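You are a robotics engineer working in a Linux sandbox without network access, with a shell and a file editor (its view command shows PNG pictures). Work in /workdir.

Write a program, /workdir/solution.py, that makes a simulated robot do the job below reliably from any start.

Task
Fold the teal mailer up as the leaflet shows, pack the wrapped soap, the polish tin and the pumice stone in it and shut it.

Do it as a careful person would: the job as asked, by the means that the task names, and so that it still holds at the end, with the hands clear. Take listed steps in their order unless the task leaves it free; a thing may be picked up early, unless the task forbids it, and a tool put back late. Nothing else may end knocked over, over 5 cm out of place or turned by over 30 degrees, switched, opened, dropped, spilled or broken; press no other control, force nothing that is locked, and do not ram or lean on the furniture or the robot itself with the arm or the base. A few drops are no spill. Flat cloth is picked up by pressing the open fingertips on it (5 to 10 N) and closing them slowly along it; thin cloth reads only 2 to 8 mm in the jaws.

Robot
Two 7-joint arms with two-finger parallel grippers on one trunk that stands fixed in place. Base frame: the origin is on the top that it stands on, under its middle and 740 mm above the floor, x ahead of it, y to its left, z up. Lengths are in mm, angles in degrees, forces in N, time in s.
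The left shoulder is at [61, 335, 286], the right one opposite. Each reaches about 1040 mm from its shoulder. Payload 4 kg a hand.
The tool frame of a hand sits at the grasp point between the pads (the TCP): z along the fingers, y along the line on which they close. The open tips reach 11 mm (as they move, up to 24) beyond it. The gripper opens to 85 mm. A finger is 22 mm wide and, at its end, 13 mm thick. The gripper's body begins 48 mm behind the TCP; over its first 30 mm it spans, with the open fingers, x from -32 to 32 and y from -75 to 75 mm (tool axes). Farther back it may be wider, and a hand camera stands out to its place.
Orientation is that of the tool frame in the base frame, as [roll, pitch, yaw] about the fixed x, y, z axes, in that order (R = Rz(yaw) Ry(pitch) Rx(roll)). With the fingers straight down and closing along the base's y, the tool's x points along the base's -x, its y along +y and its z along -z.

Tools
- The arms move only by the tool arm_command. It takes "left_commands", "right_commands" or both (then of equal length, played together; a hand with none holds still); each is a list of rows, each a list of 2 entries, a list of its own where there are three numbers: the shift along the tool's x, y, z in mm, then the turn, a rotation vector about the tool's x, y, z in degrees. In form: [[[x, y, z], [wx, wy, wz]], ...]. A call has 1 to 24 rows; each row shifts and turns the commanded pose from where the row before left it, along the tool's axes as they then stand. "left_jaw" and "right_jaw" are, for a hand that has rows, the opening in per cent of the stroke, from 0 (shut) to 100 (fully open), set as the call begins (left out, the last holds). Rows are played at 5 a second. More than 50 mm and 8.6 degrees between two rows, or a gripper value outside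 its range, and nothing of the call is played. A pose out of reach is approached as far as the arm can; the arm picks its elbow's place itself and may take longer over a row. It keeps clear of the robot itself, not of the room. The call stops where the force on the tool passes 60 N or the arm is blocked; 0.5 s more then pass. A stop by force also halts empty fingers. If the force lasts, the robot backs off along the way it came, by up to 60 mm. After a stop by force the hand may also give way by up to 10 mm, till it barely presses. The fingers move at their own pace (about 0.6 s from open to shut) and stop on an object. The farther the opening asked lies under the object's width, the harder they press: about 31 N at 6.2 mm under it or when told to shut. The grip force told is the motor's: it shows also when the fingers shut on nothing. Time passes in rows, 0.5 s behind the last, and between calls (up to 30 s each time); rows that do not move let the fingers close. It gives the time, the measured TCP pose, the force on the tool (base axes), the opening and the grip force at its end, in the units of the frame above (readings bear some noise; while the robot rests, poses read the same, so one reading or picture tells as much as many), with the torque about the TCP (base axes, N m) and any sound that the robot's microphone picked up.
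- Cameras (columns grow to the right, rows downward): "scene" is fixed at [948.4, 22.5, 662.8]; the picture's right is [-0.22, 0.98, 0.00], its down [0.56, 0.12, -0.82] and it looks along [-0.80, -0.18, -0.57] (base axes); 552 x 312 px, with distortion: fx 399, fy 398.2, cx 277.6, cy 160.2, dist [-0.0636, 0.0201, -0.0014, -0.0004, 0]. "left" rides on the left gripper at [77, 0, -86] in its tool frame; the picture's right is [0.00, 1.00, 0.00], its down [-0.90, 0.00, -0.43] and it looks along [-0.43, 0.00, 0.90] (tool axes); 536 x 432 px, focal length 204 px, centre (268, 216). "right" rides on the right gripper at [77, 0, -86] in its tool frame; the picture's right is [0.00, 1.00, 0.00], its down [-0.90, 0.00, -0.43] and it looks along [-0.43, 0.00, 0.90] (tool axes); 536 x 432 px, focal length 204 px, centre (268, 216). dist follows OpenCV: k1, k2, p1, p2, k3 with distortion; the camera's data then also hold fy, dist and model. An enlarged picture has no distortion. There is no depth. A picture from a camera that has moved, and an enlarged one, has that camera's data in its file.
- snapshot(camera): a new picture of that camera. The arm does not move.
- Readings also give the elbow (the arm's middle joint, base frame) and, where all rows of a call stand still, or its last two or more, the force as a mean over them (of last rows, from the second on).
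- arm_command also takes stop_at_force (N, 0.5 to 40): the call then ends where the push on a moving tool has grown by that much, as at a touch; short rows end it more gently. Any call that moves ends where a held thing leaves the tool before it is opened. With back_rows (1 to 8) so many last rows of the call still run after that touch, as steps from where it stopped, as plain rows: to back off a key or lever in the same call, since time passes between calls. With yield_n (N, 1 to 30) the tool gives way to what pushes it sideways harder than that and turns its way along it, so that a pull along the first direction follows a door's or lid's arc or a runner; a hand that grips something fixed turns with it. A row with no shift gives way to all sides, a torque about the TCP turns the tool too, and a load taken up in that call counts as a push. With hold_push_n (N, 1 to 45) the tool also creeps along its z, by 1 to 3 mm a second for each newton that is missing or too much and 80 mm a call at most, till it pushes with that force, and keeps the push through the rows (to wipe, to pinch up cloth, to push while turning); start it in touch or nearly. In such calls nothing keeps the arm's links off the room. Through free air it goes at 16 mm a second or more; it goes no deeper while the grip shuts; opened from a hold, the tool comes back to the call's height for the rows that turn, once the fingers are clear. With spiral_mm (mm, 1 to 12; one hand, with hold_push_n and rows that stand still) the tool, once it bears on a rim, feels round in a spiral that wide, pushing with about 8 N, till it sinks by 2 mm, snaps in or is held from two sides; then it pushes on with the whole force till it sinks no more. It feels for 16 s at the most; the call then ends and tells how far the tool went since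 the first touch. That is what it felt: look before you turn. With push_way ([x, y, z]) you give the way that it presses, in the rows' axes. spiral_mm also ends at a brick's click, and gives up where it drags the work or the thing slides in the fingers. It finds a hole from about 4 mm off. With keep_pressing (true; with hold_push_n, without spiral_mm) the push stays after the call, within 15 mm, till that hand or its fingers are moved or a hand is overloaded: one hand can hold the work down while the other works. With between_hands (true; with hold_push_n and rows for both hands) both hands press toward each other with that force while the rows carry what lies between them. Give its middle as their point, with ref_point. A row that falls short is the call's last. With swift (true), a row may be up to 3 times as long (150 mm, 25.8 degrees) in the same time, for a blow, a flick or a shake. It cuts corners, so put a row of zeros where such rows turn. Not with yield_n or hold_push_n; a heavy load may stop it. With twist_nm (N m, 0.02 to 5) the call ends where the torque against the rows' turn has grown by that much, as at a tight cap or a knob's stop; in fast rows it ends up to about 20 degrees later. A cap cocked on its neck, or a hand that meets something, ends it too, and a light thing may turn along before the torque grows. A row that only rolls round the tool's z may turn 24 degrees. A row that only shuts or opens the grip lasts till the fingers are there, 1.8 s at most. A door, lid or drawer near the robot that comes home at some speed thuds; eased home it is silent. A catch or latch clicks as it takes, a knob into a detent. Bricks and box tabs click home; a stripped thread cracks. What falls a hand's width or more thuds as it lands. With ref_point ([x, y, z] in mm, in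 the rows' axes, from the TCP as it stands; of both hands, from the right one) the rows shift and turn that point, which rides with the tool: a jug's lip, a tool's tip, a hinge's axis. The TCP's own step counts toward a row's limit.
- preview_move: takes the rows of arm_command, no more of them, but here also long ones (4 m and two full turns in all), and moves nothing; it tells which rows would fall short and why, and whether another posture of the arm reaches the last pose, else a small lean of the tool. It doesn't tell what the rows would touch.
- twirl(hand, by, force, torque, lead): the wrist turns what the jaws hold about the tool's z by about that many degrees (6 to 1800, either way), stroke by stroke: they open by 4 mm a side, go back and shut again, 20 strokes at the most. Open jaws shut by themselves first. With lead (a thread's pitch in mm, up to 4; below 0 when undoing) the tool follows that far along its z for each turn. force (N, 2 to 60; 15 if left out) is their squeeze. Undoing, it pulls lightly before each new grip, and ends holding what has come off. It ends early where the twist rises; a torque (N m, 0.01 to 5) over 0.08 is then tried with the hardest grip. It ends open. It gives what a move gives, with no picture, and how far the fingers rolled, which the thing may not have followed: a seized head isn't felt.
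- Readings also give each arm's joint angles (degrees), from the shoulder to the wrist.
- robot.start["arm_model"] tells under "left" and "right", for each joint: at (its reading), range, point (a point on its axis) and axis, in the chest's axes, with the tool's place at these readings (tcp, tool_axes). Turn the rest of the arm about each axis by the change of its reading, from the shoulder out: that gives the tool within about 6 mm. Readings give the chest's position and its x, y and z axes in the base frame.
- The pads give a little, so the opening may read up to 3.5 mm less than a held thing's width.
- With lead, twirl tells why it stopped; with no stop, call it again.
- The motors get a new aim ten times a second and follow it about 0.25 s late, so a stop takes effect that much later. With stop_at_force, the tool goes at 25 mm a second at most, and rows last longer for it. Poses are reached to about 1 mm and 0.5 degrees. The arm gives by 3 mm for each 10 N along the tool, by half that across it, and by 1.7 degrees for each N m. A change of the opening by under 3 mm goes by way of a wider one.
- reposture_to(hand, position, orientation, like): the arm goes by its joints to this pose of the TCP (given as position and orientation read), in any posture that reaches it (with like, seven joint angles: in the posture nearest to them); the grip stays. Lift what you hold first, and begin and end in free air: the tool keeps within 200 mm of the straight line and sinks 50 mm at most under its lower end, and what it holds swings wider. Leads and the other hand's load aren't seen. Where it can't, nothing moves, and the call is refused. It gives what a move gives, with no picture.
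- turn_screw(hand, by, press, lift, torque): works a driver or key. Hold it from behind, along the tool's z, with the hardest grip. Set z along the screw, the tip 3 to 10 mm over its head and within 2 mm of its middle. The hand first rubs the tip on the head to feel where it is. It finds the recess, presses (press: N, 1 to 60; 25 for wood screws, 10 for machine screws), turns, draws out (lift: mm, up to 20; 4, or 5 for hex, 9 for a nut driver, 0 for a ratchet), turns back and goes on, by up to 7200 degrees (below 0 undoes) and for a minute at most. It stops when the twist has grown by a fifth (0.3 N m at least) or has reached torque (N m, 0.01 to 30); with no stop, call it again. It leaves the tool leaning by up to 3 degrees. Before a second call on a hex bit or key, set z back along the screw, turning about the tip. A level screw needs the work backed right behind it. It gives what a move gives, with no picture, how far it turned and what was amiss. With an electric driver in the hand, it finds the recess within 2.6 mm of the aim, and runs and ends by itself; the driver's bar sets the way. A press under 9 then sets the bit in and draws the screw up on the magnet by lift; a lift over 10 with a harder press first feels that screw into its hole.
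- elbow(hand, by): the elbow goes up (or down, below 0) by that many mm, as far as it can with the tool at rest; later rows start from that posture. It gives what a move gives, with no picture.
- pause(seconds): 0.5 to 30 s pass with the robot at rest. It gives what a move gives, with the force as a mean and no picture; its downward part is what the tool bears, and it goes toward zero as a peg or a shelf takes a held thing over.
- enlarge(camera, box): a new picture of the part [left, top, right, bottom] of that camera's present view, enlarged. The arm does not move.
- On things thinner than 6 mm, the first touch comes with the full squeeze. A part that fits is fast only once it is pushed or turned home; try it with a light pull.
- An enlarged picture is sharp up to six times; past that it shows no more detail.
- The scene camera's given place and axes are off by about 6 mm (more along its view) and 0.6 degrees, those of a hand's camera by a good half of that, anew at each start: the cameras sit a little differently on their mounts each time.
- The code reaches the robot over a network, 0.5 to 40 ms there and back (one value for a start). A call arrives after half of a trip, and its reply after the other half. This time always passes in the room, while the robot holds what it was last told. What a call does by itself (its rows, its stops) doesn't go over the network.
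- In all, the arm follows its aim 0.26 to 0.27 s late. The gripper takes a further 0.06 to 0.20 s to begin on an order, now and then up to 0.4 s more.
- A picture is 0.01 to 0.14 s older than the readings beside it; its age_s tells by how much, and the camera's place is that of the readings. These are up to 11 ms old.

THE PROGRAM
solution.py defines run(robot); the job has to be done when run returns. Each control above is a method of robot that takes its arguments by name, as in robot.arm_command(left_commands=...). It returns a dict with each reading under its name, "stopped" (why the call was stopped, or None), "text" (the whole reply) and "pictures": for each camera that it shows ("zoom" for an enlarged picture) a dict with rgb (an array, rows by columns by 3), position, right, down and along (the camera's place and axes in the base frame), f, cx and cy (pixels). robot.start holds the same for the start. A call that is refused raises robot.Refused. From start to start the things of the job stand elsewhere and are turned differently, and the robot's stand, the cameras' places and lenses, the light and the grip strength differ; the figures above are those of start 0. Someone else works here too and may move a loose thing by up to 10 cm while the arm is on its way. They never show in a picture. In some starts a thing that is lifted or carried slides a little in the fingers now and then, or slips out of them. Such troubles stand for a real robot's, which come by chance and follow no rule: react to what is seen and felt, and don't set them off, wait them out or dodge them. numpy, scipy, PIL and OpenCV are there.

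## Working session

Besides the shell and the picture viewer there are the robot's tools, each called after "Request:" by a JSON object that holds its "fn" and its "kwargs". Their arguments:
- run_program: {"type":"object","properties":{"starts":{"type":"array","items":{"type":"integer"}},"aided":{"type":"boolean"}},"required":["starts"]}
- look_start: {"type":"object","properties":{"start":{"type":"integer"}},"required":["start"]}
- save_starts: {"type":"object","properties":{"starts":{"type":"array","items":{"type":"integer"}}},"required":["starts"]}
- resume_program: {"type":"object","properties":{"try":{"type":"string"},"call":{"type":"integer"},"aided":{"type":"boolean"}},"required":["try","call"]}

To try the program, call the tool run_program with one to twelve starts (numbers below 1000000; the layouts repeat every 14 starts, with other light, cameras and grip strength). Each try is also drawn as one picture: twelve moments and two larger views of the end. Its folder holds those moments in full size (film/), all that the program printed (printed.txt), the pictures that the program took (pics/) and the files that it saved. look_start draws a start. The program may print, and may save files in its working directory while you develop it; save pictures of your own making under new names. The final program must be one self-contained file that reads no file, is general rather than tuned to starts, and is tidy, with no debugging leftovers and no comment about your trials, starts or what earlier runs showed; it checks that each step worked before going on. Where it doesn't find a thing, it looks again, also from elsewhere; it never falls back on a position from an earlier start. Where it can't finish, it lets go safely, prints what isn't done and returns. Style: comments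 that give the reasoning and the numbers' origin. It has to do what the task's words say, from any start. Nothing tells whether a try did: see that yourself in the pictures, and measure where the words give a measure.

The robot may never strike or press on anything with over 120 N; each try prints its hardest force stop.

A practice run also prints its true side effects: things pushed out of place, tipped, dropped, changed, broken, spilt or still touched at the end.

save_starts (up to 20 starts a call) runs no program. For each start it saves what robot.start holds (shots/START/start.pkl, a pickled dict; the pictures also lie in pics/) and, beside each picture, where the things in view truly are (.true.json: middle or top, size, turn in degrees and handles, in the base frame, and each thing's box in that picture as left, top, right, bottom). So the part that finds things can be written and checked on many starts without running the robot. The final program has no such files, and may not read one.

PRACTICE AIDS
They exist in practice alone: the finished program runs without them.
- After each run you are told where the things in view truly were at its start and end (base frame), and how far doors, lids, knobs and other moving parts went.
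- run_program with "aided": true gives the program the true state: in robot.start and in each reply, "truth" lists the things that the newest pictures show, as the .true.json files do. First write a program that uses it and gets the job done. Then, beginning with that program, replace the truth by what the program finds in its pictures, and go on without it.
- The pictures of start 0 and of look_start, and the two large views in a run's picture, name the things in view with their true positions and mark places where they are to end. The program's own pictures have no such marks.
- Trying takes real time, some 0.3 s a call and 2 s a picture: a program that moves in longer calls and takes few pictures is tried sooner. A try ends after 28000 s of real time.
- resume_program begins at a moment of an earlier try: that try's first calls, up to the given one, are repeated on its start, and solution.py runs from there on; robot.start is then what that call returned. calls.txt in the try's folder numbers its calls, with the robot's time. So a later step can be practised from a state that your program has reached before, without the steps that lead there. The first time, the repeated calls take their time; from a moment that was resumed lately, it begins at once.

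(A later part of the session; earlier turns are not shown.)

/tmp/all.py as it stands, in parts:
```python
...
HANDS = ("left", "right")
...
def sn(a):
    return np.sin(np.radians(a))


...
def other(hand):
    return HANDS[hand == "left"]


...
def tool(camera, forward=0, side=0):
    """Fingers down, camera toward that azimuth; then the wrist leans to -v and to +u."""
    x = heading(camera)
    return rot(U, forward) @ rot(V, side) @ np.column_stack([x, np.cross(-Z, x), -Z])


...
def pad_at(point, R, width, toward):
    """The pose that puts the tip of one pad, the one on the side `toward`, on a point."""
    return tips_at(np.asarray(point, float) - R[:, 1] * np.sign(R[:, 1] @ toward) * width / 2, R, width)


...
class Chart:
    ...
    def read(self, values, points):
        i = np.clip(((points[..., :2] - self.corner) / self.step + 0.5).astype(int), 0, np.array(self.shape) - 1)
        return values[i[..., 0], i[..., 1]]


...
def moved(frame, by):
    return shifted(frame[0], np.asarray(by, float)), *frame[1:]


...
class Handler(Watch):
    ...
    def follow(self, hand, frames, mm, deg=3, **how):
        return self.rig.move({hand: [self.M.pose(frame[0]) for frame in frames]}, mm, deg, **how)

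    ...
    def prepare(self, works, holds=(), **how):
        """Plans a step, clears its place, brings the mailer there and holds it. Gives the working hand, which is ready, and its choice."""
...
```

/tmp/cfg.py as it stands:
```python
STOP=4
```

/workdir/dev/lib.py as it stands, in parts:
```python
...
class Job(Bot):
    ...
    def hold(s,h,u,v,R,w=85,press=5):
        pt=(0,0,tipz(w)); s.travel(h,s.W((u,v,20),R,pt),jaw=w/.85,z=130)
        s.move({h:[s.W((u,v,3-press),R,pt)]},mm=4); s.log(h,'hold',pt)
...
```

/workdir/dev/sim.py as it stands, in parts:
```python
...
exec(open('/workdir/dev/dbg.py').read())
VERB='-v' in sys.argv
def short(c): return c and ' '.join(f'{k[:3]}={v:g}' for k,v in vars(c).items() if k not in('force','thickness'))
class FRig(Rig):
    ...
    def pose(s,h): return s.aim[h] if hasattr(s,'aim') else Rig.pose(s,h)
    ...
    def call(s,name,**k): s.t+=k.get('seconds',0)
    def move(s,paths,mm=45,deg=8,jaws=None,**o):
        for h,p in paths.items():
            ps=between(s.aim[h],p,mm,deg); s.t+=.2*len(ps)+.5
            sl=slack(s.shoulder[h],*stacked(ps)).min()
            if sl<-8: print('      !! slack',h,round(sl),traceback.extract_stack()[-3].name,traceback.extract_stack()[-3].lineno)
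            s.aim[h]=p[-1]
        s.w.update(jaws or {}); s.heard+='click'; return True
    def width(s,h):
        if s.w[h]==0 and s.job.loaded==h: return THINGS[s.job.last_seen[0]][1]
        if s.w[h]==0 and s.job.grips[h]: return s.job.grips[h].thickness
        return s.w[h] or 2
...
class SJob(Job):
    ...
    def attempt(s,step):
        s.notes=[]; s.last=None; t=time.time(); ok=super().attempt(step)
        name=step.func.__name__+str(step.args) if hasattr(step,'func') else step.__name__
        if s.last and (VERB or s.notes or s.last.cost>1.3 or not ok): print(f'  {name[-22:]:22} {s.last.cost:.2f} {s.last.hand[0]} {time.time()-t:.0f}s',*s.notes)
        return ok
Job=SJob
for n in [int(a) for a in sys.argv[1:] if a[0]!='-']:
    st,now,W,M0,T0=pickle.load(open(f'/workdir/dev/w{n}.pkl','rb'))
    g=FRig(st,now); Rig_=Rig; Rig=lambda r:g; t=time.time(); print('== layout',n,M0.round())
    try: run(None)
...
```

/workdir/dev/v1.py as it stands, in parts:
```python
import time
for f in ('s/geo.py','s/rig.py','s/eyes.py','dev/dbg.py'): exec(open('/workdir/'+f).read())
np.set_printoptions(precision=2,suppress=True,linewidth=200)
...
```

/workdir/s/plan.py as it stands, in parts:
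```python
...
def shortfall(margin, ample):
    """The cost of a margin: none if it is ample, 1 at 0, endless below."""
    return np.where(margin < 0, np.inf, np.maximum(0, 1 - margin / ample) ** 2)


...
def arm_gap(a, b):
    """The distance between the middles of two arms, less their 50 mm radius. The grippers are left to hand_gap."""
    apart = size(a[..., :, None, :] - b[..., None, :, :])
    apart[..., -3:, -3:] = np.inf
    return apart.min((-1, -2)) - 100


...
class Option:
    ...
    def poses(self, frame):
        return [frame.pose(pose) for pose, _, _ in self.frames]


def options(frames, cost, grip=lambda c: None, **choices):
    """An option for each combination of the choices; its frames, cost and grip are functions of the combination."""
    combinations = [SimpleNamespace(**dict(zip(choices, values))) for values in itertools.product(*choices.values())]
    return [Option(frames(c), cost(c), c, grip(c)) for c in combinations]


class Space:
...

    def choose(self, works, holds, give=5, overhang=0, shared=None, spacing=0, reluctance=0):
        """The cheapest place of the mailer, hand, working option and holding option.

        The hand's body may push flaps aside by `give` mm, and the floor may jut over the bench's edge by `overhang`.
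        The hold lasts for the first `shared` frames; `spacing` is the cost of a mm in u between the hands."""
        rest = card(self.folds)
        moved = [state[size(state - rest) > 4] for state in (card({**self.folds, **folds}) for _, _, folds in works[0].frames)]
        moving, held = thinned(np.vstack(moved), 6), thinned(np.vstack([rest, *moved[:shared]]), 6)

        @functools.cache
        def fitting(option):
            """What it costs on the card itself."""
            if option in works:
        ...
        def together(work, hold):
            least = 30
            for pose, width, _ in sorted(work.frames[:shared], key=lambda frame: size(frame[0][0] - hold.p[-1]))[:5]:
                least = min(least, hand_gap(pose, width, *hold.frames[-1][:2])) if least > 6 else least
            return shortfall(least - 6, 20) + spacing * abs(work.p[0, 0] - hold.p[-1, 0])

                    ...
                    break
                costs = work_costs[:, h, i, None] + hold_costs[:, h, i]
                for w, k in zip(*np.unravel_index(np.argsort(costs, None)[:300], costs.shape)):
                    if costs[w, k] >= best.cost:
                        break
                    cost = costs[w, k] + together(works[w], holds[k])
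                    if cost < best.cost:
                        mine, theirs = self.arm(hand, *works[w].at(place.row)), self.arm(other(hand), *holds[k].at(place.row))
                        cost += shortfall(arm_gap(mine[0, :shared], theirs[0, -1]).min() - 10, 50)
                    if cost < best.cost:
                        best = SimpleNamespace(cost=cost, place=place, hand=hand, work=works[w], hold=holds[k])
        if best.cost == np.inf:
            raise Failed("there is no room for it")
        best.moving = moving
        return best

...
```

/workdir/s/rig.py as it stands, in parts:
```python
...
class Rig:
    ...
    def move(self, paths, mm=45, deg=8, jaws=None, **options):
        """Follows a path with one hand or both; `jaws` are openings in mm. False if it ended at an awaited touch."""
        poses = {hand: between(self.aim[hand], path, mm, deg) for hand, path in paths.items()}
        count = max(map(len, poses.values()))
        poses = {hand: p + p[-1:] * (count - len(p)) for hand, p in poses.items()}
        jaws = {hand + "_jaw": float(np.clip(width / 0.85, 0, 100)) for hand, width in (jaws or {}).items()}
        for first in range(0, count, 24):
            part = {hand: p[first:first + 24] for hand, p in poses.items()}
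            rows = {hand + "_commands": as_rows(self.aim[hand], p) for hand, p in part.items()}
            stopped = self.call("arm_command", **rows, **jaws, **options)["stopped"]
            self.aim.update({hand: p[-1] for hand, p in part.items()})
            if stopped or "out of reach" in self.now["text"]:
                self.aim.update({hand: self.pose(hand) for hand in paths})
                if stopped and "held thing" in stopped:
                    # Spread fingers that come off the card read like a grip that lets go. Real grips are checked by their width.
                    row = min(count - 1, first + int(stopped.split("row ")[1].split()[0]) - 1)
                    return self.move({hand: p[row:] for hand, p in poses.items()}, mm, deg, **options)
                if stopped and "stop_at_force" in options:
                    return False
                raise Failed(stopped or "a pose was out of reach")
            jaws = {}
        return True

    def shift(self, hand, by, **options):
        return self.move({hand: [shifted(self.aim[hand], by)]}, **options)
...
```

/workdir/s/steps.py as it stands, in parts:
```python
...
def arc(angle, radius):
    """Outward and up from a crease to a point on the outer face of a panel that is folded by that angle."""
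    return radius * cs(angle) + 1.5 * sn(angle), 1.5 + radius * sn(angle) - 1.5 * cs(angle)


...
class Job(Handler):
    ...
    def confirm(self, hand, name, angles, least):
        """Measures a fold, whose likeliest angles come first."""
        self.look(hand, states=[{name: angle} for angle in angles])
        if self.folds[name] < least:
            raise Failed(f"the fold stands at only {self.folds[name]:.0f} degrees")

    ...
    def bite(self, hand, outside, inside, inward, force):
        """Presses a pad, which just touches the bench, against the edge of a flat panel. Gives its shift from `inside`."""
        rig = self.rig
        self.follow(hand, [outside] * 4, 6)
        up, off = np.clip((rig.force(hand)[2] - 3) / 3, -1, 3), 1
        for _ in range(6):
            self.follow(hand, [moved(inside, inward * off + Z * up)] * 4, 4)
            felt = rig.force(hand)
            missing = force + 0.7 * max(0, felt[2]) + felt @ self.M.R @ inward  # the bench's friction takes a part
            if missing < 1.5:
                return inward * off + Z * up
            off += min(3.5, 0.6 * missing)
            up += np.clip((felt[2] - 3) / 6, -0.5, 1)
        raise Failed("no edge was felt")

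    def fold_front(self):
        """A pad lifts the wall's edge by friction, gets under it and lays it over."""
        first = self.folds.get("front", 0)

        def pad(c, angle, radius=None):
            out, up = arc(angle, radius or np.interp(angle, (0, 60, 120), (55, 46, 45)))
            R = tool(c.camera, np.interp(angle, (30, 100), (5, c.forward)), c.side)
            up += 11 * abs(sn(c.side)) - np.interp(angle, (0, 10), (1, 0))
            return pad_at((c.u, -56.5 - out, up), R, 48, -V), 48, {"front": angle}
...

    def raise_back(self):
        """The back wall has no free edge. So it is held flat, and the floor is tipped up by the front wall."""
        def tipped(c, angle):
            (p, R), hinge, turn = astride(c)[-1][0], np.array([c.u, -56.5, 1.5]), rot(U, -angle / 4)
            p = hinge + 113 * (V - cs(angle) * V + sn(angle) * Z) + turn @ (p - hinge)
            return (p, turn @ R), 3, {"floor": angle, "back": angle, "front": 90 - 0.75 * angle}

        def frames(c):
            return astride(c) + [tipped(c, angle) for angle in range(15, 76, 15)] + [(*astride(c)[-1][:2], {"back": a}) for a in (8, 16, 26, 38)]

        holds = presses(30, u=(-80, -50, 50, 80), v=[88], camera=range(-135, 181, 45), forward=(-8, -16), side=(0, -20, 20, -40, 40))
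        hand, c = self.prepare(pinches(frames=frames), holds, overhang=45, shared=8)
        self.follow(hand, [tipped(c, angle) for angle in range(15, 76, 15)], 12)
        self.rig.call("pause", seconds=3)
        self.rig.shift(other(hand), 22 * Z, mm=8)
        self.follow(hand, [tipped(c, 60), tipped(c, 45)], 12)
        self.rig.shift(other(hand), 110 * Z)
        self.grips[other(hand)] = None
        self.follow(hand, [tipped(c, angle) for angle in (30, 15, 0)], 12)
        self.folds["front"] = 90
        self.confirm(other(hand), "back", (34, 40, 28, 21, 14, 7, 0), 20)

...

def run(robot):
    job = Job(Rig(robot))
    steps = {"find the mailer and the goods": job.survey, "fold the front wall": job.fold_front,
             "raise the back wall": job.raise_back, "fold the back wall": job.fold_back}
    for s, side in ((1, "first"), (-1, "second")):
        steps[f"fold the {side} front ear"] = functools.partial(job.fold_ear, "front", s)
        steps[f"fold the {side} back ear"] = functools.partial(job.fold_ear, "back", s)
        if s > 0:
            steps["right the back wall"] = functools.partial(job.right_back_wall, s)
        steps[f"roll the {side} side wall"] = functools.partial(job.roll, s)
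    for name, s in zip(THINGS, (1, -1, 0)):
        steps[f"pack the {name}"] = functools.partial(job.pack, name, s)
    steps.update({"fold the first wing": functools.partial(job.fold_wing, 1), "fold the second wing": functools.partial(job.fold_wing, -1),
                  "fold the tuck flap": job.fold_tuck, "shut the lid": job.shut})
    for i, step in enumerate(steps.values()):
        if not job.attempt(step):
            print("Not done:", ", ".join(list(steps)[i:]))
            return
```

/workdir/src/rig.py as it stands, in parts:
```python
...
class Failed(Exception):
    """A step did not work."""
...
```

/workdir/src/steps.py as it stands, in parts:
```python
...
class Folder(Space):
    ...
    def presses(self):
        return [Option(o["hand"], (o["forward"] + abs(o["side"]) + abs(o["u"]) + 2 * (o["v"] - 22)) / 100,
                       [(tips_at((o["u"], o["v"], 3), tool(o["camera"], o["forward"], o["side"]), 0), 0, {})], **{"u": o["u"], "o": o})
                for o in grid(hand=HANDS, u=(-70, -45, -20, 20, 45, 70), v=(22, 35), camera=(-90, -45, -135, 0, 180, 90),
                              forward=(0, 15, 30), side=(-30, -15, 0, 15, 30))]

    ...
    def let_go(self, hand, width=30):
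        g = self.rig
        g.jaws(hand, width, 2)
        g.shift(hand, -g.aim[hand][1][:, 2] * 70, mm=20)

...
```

View /workdir/runs/057_start3/film.png

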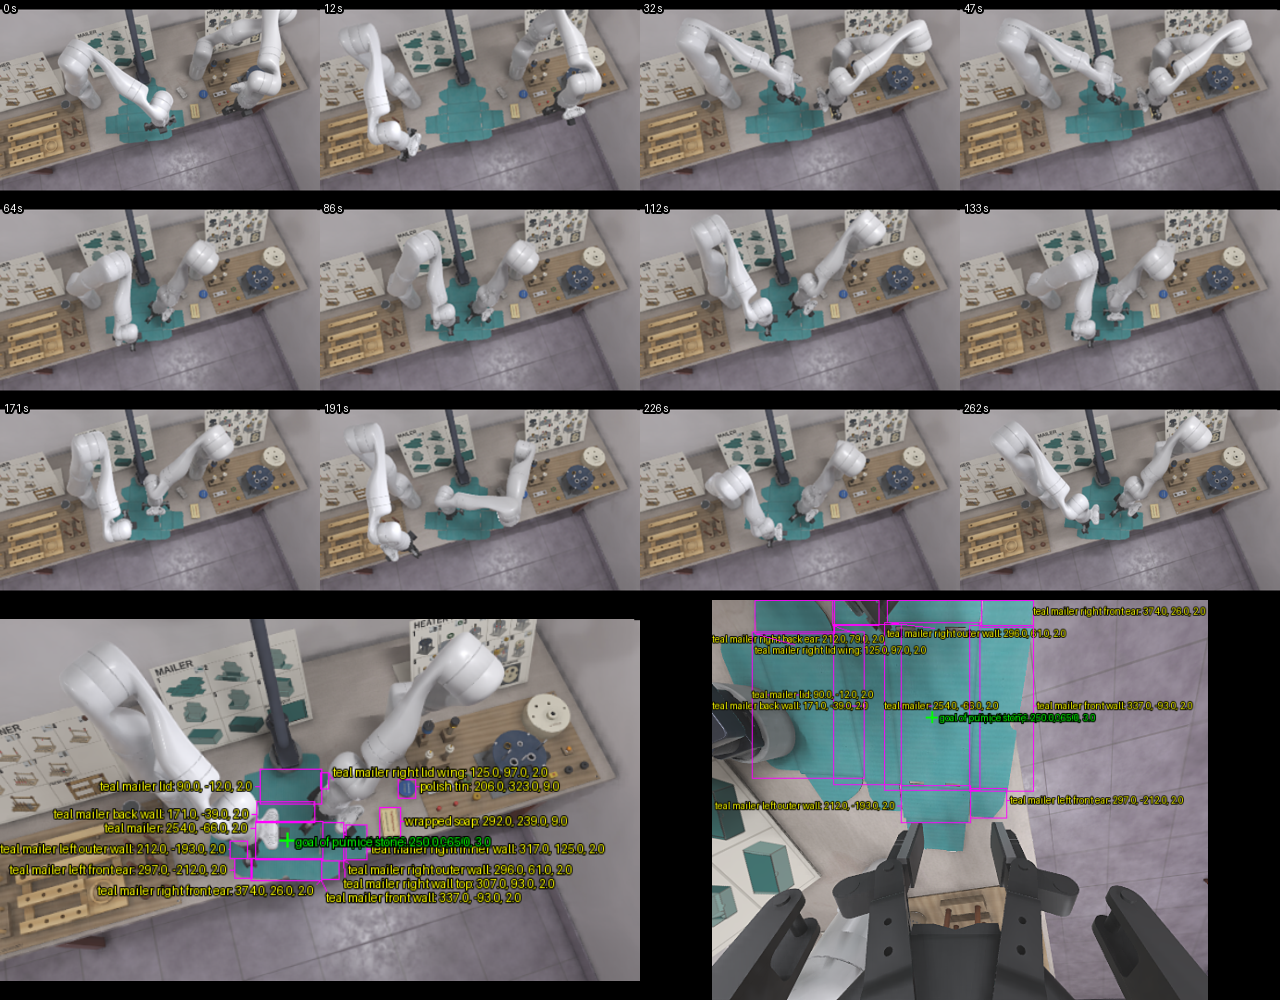

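```bash
cd /workdir; python3 - <<'E'
import re
s=open('s/rig.py').read()
old=s[s.index("            if stopped or \"out of reach\" in self.now[\"text\"]:"):s.index("            jaws = {}\n        return True")]
new='''            if stopped or "out of reach" in self.now["text"]:
                idle = {hand: [self.aim[hand]] for hand in HANDS if hand not in paths}
                self.aim = {hand: self.pose(hand) for hand in HANDS}  # a stop also ends the other hand's push
                if stopped and "held thing" in stopped:
                    # Spread fingers that come off the card read like a grip that lets go. Real grips are checked by their width.
                    row = min(count - 1, first + int(stopped.split("row ")[1].split()[0]) - 1)
                    if idle:
                        self.move(idle, 5)
                    return self.move({hand: p[row:] for hand, p in poses.items()}, mm, deg, **options)
                if stopped and "stop_at_force" in options:
                    return False
                raise Failed(stopped or "a pose was out of reach")
'''
s=s.replace(old,new); open('s/rig.py','w').write(s)

s=open('s/steps.py').read()
old=s[s.index("    def fold_front(self):"):s.index("    def raise_back(self):")]
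new='''    def fold_front(self, last):
        """A pad lifts the wall's edge by friction, gets under it and takes it round to the angle `last`.

        The first lift needs the holding hand in line with the pad, or the blank turns away. For the second it stands aside."""
        first, lifting = self.folds.get("front", 0), last < 90

        def pad(c, angle, radius=None):
            out, up = arc(angle, radius or np.interp(angle, (0, 60, 120), (55, 46, 45)))
            R = tool(c.camera, np.interp(angle, (20, min(last, 100)), (5, c.forward)), c.side)
            up += 11 * abs(sn(c.side)) - np.interp(angle, (0, 10), (1, 0))
            return pad_at((c.u, -56.5 - out, up), R, 48, -V), 48, {"front": angle}

        def over(c):
            return [pad(c, angle) for angle in (8, 15, 30, 45, 60, 75, 90, 110, 130, 145, 160) if min(first - 15, 45) <= angle <= last]

        def frames(c):
            outside = pad(c, 0 if lifting else first - 12, 66)
            return [moved(outside, 25 * Z), outside] + over(c)

        works = options(frames, lambda c: abs(c.side) / (20 if lifting else 40) + c.forward / 100,
                        u=(-70, -40, 40, 70), camera=(0, 180), side=(0, -15, 15), forward=(5, 25))
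        holds = presses(44, u=(-70, -45, -20, 20, 45, 70), v=[42 if lifting else 25], camera=(-90, -45, -135, 0, 180, 90),
                        forward=(0, -15 if lifting else 25), side=(0, -15, 15, -30, 30))
        hand, c = self.prepare(works, holds, give=0, spacing=50 if lifting else 160)
        self.follow(hand, frames(c)[:2], 6)
        if lifting:  # The crease yields at 12 degrees with 3.6 N at the edge, which takes a bite of 12 N.
            off = self.bite(hand, pad(c, 0, 66), pad(c, 0, 54), V, 13)
            self.follow(hand, [moved(pad(c, angle, 54), off) for angle in (10, 20, 30, 38)], 2.2)
            self.follow(hand, [pad(c, 30, 62), pad(c, 6, 64)], 8)
        self.follow(hand, over(c), 5)
        self.rig.call("pause", seconds=3 if lifting else 9)  # the crease creeps for about 10 s
        back = [pad(c, angle) for angle in np.linspace(last, last / 2 - 5, 4)] + [pad(c, last / 2 - 5, 66)] * lifting
        self.follow(hand, back + [moved(back[-1], 50 * Z)], 12)
        self.let_go(other(hand))
        self.confirm(hand, "front", (28, 0) if lifting else range(87, 10, -12), 17 if lifting else 70)

'''
s=s.replace(old,new)
s=s.replace('''"fold the front wall": job.fold_front,
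''','''"lift the front wall": functools.partial(job.fold_front, 60),
             "fold the front wall": functools.partial(job.fold_front, 160),
''')
s=s.replace('''            if missing < 1.5:
                return inward * off + Z * up
            off += min(3.5, 0.6 * missing)
            up += np.clip((felt[2] - 3) / 6, -0.5, 1)
        raise Failed("no edge was felt")
''','''            if missing < 1.5:
                break
            off += min(3.5, 0.6 * missing)
            up += np.clip((felt[2] - 3) / 6, -0.3, 1)
        return inward * off + Z * up
''').replace("/ 3, -1, 3), 1\n        for _ in range(6):","/ 3, -0.5, 3), 1\n        for _ in range(5):")
open('s/steps.py','w').write(s)
s=open('s/plan.py').read()
s=s.replace("spacing * abs(work.p[0, 0] - hold.p[-1, 0])","((work.p[0, 0] - hold.p[-1, 0]) / spacing) ** 2").replace("spacing=0,","spacing=np.inf,").replace("`spacing` is the cost of a mm in u between the hands.","the hands should be within `spacing` of each other in u.")
s=s.replace('''                        cost += shortfall(arm_gap(mine[0, :shared], theirs[0, -1]).min() - 10, 50)
''','''                        crossed = (theirs[0, -1, -1, 1] - mine[0, :shared, -1, 1]) * (1, -1)[h]
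                        cost += shortfall(arm_gap(mine[0, :shared], theirs[0, -1]).min() - 10, 50) + max(0, crossed.max()) / 70
''')
open('s/plan.py','w').write(s)
E
sed -i "s/def run(robot):\$/def run(robot):/" s/steps.py; python3 - <<'E'
s=open('/workdir/dev/sim.py').read()
s=s.replace("""        s.notes=[]; s.last=None;""","""        s.k=getattr(s,'k',0)+1
        if s.k>STOP: return False
        s.notes=[]; s.last=None;""").replace("VERB='-v' in sys.argv","VERB='-v' in sys.argv; STOP=int(([a[2:] for a in sys.argv if a[:2]=='-s']+[99])[0])")
s=s.replace("Job=SJob","Job=SJob\n_print=print\ndef print(*a,**k):\n    if a[0]!='Not done:': _print(*a,**k)")
open('/workdir/dev/sim.py','w').write(s)
E
export OMP_NUM_THREADS=1; (python3 dev/sim.py 0 2 4 6 8 10 12 -v -s3 > /tmp/simA.txt 2>&1 &) ; python3 dev/sim.py 1 3 5 7 9 11 13 -v -s3 > /tmp/simB.txt 2>&1; sleep 15; cat /tmp/simA.txt /tmp/simB.txt | cut -c1-220 | grep -v cpu
```

```text
== layout 0 [ 136. -167.   48.]
      plan 3.03 at [ 180.7 -212.1   47.7]  right [u=70 cam=0 sid=0 for=25] hold [u=70 v=42 cam=90 for=-15 sid=0] 6.4s
      plan 0.94 at [ 180.7 -212.1   47.7] stay right [u=70 cam=0 sid=0 for=25] hold [u=70 v=42 cam=90 for=-15 sid=0] 2.9s
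  fold_front(60,)        0.94 r 10s carryL(0.2)->[181, -212, 48]
      plan 4.81 at [ 195.7 -137.1   47.7]  right [u=70 cam=0 sid=0 for=25] hold [u=-45 v=25 cam=180 for=0 sid=0] 8.0s
Trying again, because the left hand finds no way
      plan 3.61 at [ 195.7 -137.1   47.7]  right [u=70 cam=0 sid=0 for=25] hold [u=-45 v=25 cam=180 for=0 sid=0] 6.6s
      plan 1.68 at [ 195.7 -137.1   47.7] stay right [u=70 cam=0 sid=0 for=25] hold [u=-45 v=25 cam=180 for=0 sid=0] 3.8s
  fold_front(160,)       1.68 r 22s carryL(0.2)->[196, -137, 48]
== layout 2 [ 203. -387.   98.]
      plan 1.98 at [ 202.7 -387.4   98. ] stay left [u=-40 cam=180 sid=15 for=5] hold [u=-45 v=42 cam=90 for=-15 sid=-30] 5.3s
  fold_front(60,)        1.98 l 5s
      plan 1.36 at [ 202.7 -387.4   98. ] stay left [u=70 cam=180 sid=0 for=25] hold [u=-20 v=25 cam=90 for=0 sid=-30] 2.6s
  fold_front(160,)       1.36 l 3s
== layout 4 [242. -51.  87.]
      plan 1.94 at [241.9 -50.7  87.2] stay right [u=-70 cam=0 sid=0 for=5] hold [u=-20 v=42 cam=0 for=0 sid=15] 5.7s
  fold_front(60,)        1.94 r 6s
      plan 1.14 at [241.9 -50.7  87.2] stay right [u=-70 cam=180 sid=0 for=5] hold [u=45 v=25 cam=-45 for=0 sid=15] 3.9s
  fold_front(160,)       1.14 r 4s
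== layout 6 [ 164. -127.   28.]
      plan 3.10 at [ 194.4 -126.8   27.9]  right [u=70 cam=0 sid=0 for=25] hold [u=70 v=42 cam=-45 for=-15 sid=0] 3.8s
      plan 1.27 at [ 194.4 -126.8   27.9] stay right [u=70 cam=0 sid=0 for=25] hold [u=70 v=42 cam=-45 for=-15 sid=0] 2.5s
  fold_front(60,)        1.27 r 7s carryL(0.2)->[194, -127, 28]
      plan 1.77 at [ 194.4 -126.8   27.9] stay right [u=70 cam=0 sid=0 for=25] hold [u=-45 v=25 cam=180 for=0 sid=0] 3.7s
  fold_front(160,)       1.77 r 4s
== layout 8 [213. -69. 106.]
      plan 1.57 at [212.5 -69.4 106.2] stay left [u=-40 cam=180 sid=0 for=25] hold [u=-20 v=42 cam=90 for=0 sid=15] 3.1s
  fold_front(60,)        1.57 l 3s
      plan 1.75 at [212.5 -69.4 106.2] stay right [u=-70 cam=180 sid=0 for=5] hold [u=45 v=25 cam=-90 for=0 sid=15] 4.7s
  fold_front(160,)       1.75 r 7s
== layout 10 [224. -33. 100.]
      plan 1.67 at [223.9 -33.4 100.4] stay left [u=70 cam=180 sid=0 for=25] hold [u=20 v=42 cam=0 for=0 sid=0] 4.0s
  fold_front(60,)        1.67 l 4s
      plan 1.63 at [223.9 -33.4 100.4] stay left [u=70 cam=0 sid=0 for=25] hold [u=-45 v=25 cam=-90 for=0 sid=0] 4.6s
  fold_front(160,)       1.63 l 5s
== layout 12 [185. -98.  95.]
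      plan 2.13 at [184.6 -97.6  95. ] stay right [u=-70 cam=180 sid=0 for=5] hold [u=-20 v=42 cam=90 for=0 sid=15] 6.2s
  fold_front(60,)        2.13 r 6s
      plan 1.36 at [184.6 -97.6  95. ] stay right [u=-70 cam=180 sid=0 for=25] hold [u=70 v=25 cam=-90 for=0 sid=0] 4.1s
  fold_front(160,)       1.36 r 4s
== layout 1 [217. -78.  75.]
      plan 2.27 at [216.5 -77.8  74.9] stay right [u=-40 cam=0 sid=0 for=5] hold [u=20 v=42 cam=0 for=0 sid=15] 7.1s
  fold_front(60,)        2.27 r 7s
      plan 1.27 at [216.5 -77.8  74.9] stay right [u=-70 cam=180 sid=0 for=25] hold [u=70 v=25 cam=90 for=0 sid=0] 5.2s
  fold_front(160,)       1.27 r 6s
== layout 3 [266. -64.  79.]
      plan 1.99 at [265.9 -64.1  78.8] stay left [u=70 cam=0 sid=0 for=5] hold [u=20 v=42 cam=-90 for=-15 sid=0] 6.3s
  fold_front(60,)        1.99 l 6s
      plan 1.14 at [265.9 -64.1  78.8] stay right [u=-70 cam=180 sid=0 for=5] hold [u=45 v=25 cam=-45 for=0 sid=15] 4.6s
  fold_front(160,)       1.14 r 5s
== layout 5 [237.  23.  84.]
      plan 2.93 at [237.3  22.9  84.5] stay left [u=40 cam=180 sid=0 for=5] hold [u=-20 v=42 cam=90 for=0 sid=0] 7.2s
  fold_front(60,)        2.93 l 7s
      plan 1.27 at [237.3  22.9  84.5] stay right [u=-70 cam=180 sid=0 for=25] hold [u=70 v=25 cam=-90 for=0 sid=0] 4.4s
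  fold_front(160,)       1.27 r 5s
== layout 7 [ 166. -194.   46.]
      plan 2.35 at [ 195.9 -194.3   45.7]  right [u=70 cam=0 sid=0 for=25] hold [u=70 v=42 cam=90 for=-15 sid=0] 4.8s
      plan 0.67 at [ 195.9 -194.3   45.7] stay right [u=70 cam=0 sid=0 for=25] hold [u=70 v=42 cam=90 for=-15 sid=0] 2.3s
  fold_front(60,)        0.67 r 8s carryL(0.2)->[196, -194, 46]
      plan 3.70 at [ 225.9 -179.3   45.7]  right [u=70 cam=0 sid=0 for=25] hold [u=-45 v=25 cam=180 for=0 sid=0] 5.5s
      plan 1.92 at [ 225.9 -179.3   45.7] stay right [u=70 cam=0 sid=0 for=25] hold [u=-45 v=25 cam=180 for=0 sid=0] 3.3s
  fold_front(160,)       1.92 r 9s carryL(0.2)->[226, -179, 46]
== layout 9 [245. -46.  99.]
      plan 2.33 at [245.1 -46.   99.2] stay right [u=-70 cam=180 sid=0 for=5] hold [u=-20 v=42 cam=-90 for=0 sid=15] 5.9s
  fold_front(60,)        2.33 r 6s
      plan 1.14 at [245.1 -46.   99.2] stay right [u=-70 cam=180 sid=0 for=5] hold [u=45 v=25 cam=-45 for=0 sid=15] 4.0s
  fold_front(160,)       1.14 r 4s
== layout 11 [257.  -1. 102.]
      plan 1.83 at [257.3  -0.8 101.7] stay left [u=-70 cam=180 sid=0 for=5] hold [u=-20 v=42 cam=90 for=-15 sid=0] 5.0s
  fold_front(60,)        1.83 l 5s
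      plan 1.27 at [257.3  -0.8 101.7] stay left [u=70 cam=0 sid=0 for=25] hold [u=-70 v=25 cam=-90 for=0 sid=0] 4.1s
  fold_front(160,)       1.27 l 4s
== layout 13 [ 270. -368.   89.]
      plan 2.40 at [ 224.5 -367.9   89.5]  right [u=70 cam=180 sid=0 for=25] hold [u=70 v=42 cam=90 for=0 sid=30] 6.9s
      plan 1.13 at [ 224.5 -367.9   89.5] stay right [u=70 cam=180 sid=0 for=25] hold [u=70 v=42 cam=90 for=0 sid=30] 1.9s
  fold_front(60,)        1.13 r 10s carryL(0.2)->[225, -368, 89]
      plan 1.18 at [ 224.5 -367.9   89.5] stay right [u=-40 cam=180 sid=0 for=25] hold [u=70 v=25 cam=-90 for=0 sid=15] 3.3s
  fold_front(160,)       1.18 r 4s
```

```bash
cd /workdir; ./b
```

```text
built
```

Request:
{"fn": "run_program", "kwargs": {"starts": [3,8], "aided": true}}

```text
start 3: the program ran to its end; ended at 364 s after 231 calls; force stops 0; side effects: none; picture: runs/058_start3/film.png
truly, at the start (base frame, mm): teal mailer middle [266.0, -64.0, 2.0], turned 79.0 degrees; wrapped soap middle [292.0, 239.0, 9.0], turned -12.0 degrees; teal mailer inside top [263.0, -63.0, 3.0], turned 79.0 degrees; polish tin middle [206.0, 323.0, 9.0], turned -16.0 degrees; pumice stone middle [157.0, 201.0, 9.0], turned 19.0 degrees; teal mailer right front ear middle [375.0, 42.0, 2.0], turned to -0.0 degrees (shut 90.0, open 0.0); teal mailer front wall middle [352.0, -81.0, 2.0], turned to -0.0 degrees (shut 90.0, open 0.0); teal mailer right outer wall middle [292.0, 67.0, 2.0], turned to 0.0 degrees (shut 90.0, open 0.0); teal mailer right wall top middle [299.0, 100.0, 2.0], turned to 0.0 degrees (shut 90.0, open 0.0); teal mailer right inner wall middle [306.0, 133.0, 2.0], turned to 0.0 degrees (shut 90.0, open 0.0); teal mailer right back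 ear middle [207.0, 75.0, 2.0], turned to 0.0 degrees (shut 90.0, open 0.0); teal mailer back wall middle [181.0, -47.0, 2.0], turned to -0.0 degrees (shut 90.0, open 0.0); teal mailer left front ear middle [326.0, -203.0, 2.0], turned to -0.0 degrees (shut 90.0, open 0.0); terminal cap middle [295.0, 395.0, 13.0], turned 90.0 degrees; teal mailer left outer wall middle [240.0, -196.0, 2.0], turned to -0.0 degrees (shut 90.0, open 0.0); terminal cap middle [295.0, 450.0, 13.0], turned 90.0 degrees
truly, at the end (base frame, mm): teal mailer middle [283.0, -145.0, 2.0], turned 75.0 degrees; wrapped soap middle [292.0, 239.0, 9.0], turned -12.0 degrees; teal mailer inside top [279.0, -144.0, 3.0], turned 75.0 degrees; polish tin middle [206.0, 323.0, 9.0], turned -16.0 degrees; pumice stone middle [157.0, 201.0, 9.0], turned 19.0 degrees; teal mailer left front ear middle [324.0, -281.0, 28.0], turned to -31.2 degrees (shut 90.0, open 0.0); teal mailer front wall middle [343.0, -161.0, 31.0], turned to 78.9 degrees (shut 90.0, open 0.0); teal mailer left outer wall middle [248.0, -274.0, 2.0], turned to 0.1 degrees (shut 90.0, open 0.0); teal mailer left wall top middle [239.0, -307.0, 2.0], turned to -0.0 degrees (shut 90.0, open 0.0); teal mailer left inner wall middle [231.0, -339.0, 2.0], turned to -0.0 degrees (shut 90.0, open 0.0); teal mailer left back ear middle [168.0, -243.0, 2.0], turned to 0.1 degrees (shut 90.0, open 0.0); teal mailer back wall middle [199.0, -122.0, 2.0], turned to 0.0 degrees (shut 90.0, open 0.0); teal mailer right front ear middle [387.0, -47.0, 28.0], turned to -31.2 degrees (shut 90.0, open 0.0); teal mailer right back ear middle [233.0, -2.0, 2.0], turned to 0.3 degrees (shut 90.0, open 0.0); teal mailer right outer wall middle [318.0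, -15.0, 2.0], turned to 0.1 degrees (shut 90.0, open 0.0); teal mailer right wall top middle [327.0, 17.0, 2.0], turned to -0.0 degrees (shut 90.0, open 0.0)
truly, parts that move: teal mailer right front ear turns from 90 (shut) to 0 (open) degrees: -0 at the start, -58.6 to -0 on the way, -31.2 at the end; teal mailer front wall turns from 90 (shut) to 0 (open) degrees: -0 at the start, -0 to 154.9 on the way, 78.9 at the end; teal mailer right outer wall turns from 90 (shut) to 0 (open) degrees: 0 at the start, 0 to 1.9 on the way, 0.1 at the end; teal mailer right wall top turns from 90 (shut) to 0 (open) degrees: 0 at the start, -0.1 to 0 on the way, -0 at the end; teal mailer right inner wall turns from 90 (shut) to 0 (open) degrees: 0 at the start, 0 to 0 on the way, -0 at the end; teal mailer right back ear turns from 90 (shut) to 0 (open) degrees: 0 at the start, 0 to 0.5 on the way, 0.3 at the end; teal mailer back wall turns from 90 (shut) to 0 (open) degrees: -0 at the start, -9.9 to 74.6 on the way, 0 at the end; teal mailer left front ear turns from 90 (shut) to 0 (open) degrees: -0 at the start, -58.6 to -0 on the way, -31.2 at the end
Trying again, because the fold stands at only -1 degrees
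  step 2 call 60
Trying again, because the flap is not between the fingers
  step 5 call 159
Trying again, because there is nothing to bear on
  step 5 call 186
Trying again, because the flap is not between the fingers
  step 5 call 208
Trying again, because the flap is not between the fingers
  step 5 call 228
Not done: fold the back wall, fold the first front ear, fold the first back ear, right the back wall, roll the first side wall, fold the second front ear, fold the second back ear, roll the second side wall, pack the wrapped soap, pack the polish tin, pack the pumice stone, fold the first wing, fold the second wing, fold the tuck flap, shut the lid
calls 231 pics 54 t 364 cpu 65

start 8: the program crashed; ended at 423 s after 266 calls; force stops 0; side effects: none; picture: runs/058_start8/film.png
truly, at the start (base frame, mm): teal mailer middle [213.0, -69.0, 2.0], turned 106.0 degrees; wrapped soap middle [300.0, 222.0, 9.0], turned -36.0 degrees; teal mailer inside top [209.0, -70.0, 3.0], turned 106.0 degrees; polish tin middle [181.0, 285.0, 9.0], turned 132.0 degrees; pumice stone middle [47.0, 163.0, 9.0], turned -20.0 degrees; brass thumb nut middle [295.0, 515.0, 18.0], turned 90.0 degrees; terminal cap middle [295.0, 450.0, 13.0], turned 90.0 degrees; terminal cap middle [295.0, 395.0, 13.0], turned 90.0 degrees; teal mailer front wall middle [296.0, -44.0, 2.0], turned to 0.0 degrees (shut 90.0, open 0.0); teal mailer left front ear middle [330.0, -164.0, 2.0], turned to -0.0 degrees (shut 90.0, open 0.0); clamp bar middle [232.0, 423.0, 14.0], turned 90.0 degrees; anode seal middle [230.0, 515.0, 16.0], turned 90.0 degrees; teal mailer right front ear middle [260.0, 75.0, 2.0], turned to -0.0 degrees (shut 90.0, open 0.0); heating element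 middle [155.0, 460.0, 68.0], turned 90.0 degrees; heater flange middle [235.0, 645.0, 94.0], turned 90.0 degrees; teal mailer left outer wall middle [251.0, -197.0, 2.0], turned to -0.0 degrees (shut 90.0, open 0.0)
truly, at the end (base frame, mm): teal mailer middle [262.0, -147.0, 2.0], turned 90.0 degrees; wrapped soap middle [300.0, 222.0, 9.0], turned -36.0 degrees; teal mailer inside top [258.0, -147.0, 3.0], turned 90.0 degrees; polish tin middle [181.0, 285.0, 9.0], turned 132.0 degrees; pumice stone middle [47.0, 163.0, 9.0], turned -20.0 degrees; teal mailer left front ear middle [334.0, -271.0, 28.0], turned to -20.1 degrees (shut 90.0, open 0.0); teal mailer front wall middle [326.0, -147.0, 31.0], turned to 76.2 degrees (shut 90.0, open 0.0); teal mailer right inner wall middle [263.0, -34.0, 67.0], turned to 70.3 degrees (shut 90.0, open 0.0); teal mailer left outer wall middle [262.0, -281.0, 2.0], turned to 0.4 degrees (shut 90.0, open 0.0); teal mailer right lid wing middle [162.0, -32.0, 105.0], turned to 0.3 degrees (shut 90.0, open 0.0); teal mailer left wall top middle [262.0, -315.0, 2.0], turned to -0.0 degrees (shut 90.0, open 0.0); teal mailer right wall top middle [263.0, -6.0, 53.0], turned to 36.9 degrees (shut 90.0, open 0.0); teal mailer left lid wing middle [161.0, -261.0, 105.0], turned to 0.2 degrees (shut 90.0, open 0.0); teal mailer left back ear middle [193.0, -270.0, 29.0], turned to -18.6 degrees (shut 90.0, open 0.0); teal mailer back wall middle [201.0, -147.0, 32.0], turned to 81.3 degrees (shut 90.0, open 0.0); teal mailer right front ear middle [302.0, -47.0, 36.0], turned to 89.5 degrees (shut 90.0, open 0.0)
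truly, parts that move: teal mailer front wall turns from 90 (shut) to 0 (open) degrees: 0 at the start, 0 to 150.6 on the way, 76.2 at the end; teal mailer left front ear turns from 90 (shut) to 0 (open) degrees: -0 at the start, -42.9 to -0 on the way, -20.1 at the end; teal mailer right front ear turns from 90 (shut) to 0 (open) degrees: -0 at the start, -42.9 to 163.8 on the way, 89.5 at the end; teal mailer left outer wall turns from 90 (shut) to 0 (open) degrees: -0 at the start, -0 to 0.8 on the way, 0.4 at the end; teal mailer left wall top turns from 90 (shut) to 0 (open) degrees: 0 at the start, 0 to 0 on the way, -0 at the end; teal mailer back wall turns from 90 (shut) to 0 (open) degrees: -0 at the start, -0 to 151.5 on the way, 81.3 at the end; teal mailer left back ear turns from 90 (shut) to 0 (open) degrees: 0 at the start, -18.8 to 0.4 on the way, -18.6 at the end; teal mailer left inner wall turns from 90 (shut) to 0 (open) degrees: 0 at the start, 0 to 0 on the way, -0 at the end
Trying again, because the side wall's tabs did not catch
  step 9 call 263
calls 266 pics 62 t 424 cpu 66
Traceback (most recent call last):
  File "solution.py", line 1890, in run
    try: _run(tap)
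         ~~~~^^^^^
  File "solution.py", line 1776, in run
    if not job.attempt(step):
           ~~~~~~~~~~~^^^^^^
  File "solution.py", line 1880, in attempt
    log(f'=== {s.k} {name} call {s.tap.n} t {s.tap.t:.0f} cpu {time.process_time():.0f}'); return super().attempt(step)
                                                                                                  ~~~~~~~~~~~~~~~^^^^^^
  File "solution.py", line 1751, in attempt
    step()
    ~~~~^^
  File "solution.py", line 1574, in roll
    works = options(lambda c: lifting(c) * flat + rolling(c), lambda c: (c.forward + 15 - c.side) / 100, forward=(0, 15, 30), side=(0, 15))
  File "solution.py", line 763, in options
    return [Option(frames(c), cost(c), c, grip(c)) for c in combinations]
                   ~~~~~~^^^
  File "solution.py", line 1574, in <lambda>
    works = options(lambda c: lifting(c) * flat + rolling(c), lambda c: (c.forward + 15 - c.side) / 100, forward=(0, 15, 30), side=(0, 15))
                              ~~~~~~~~~~~^~~~~~
TypeError: can't multiply sequence by non-int of type 'numpy.bool'
```

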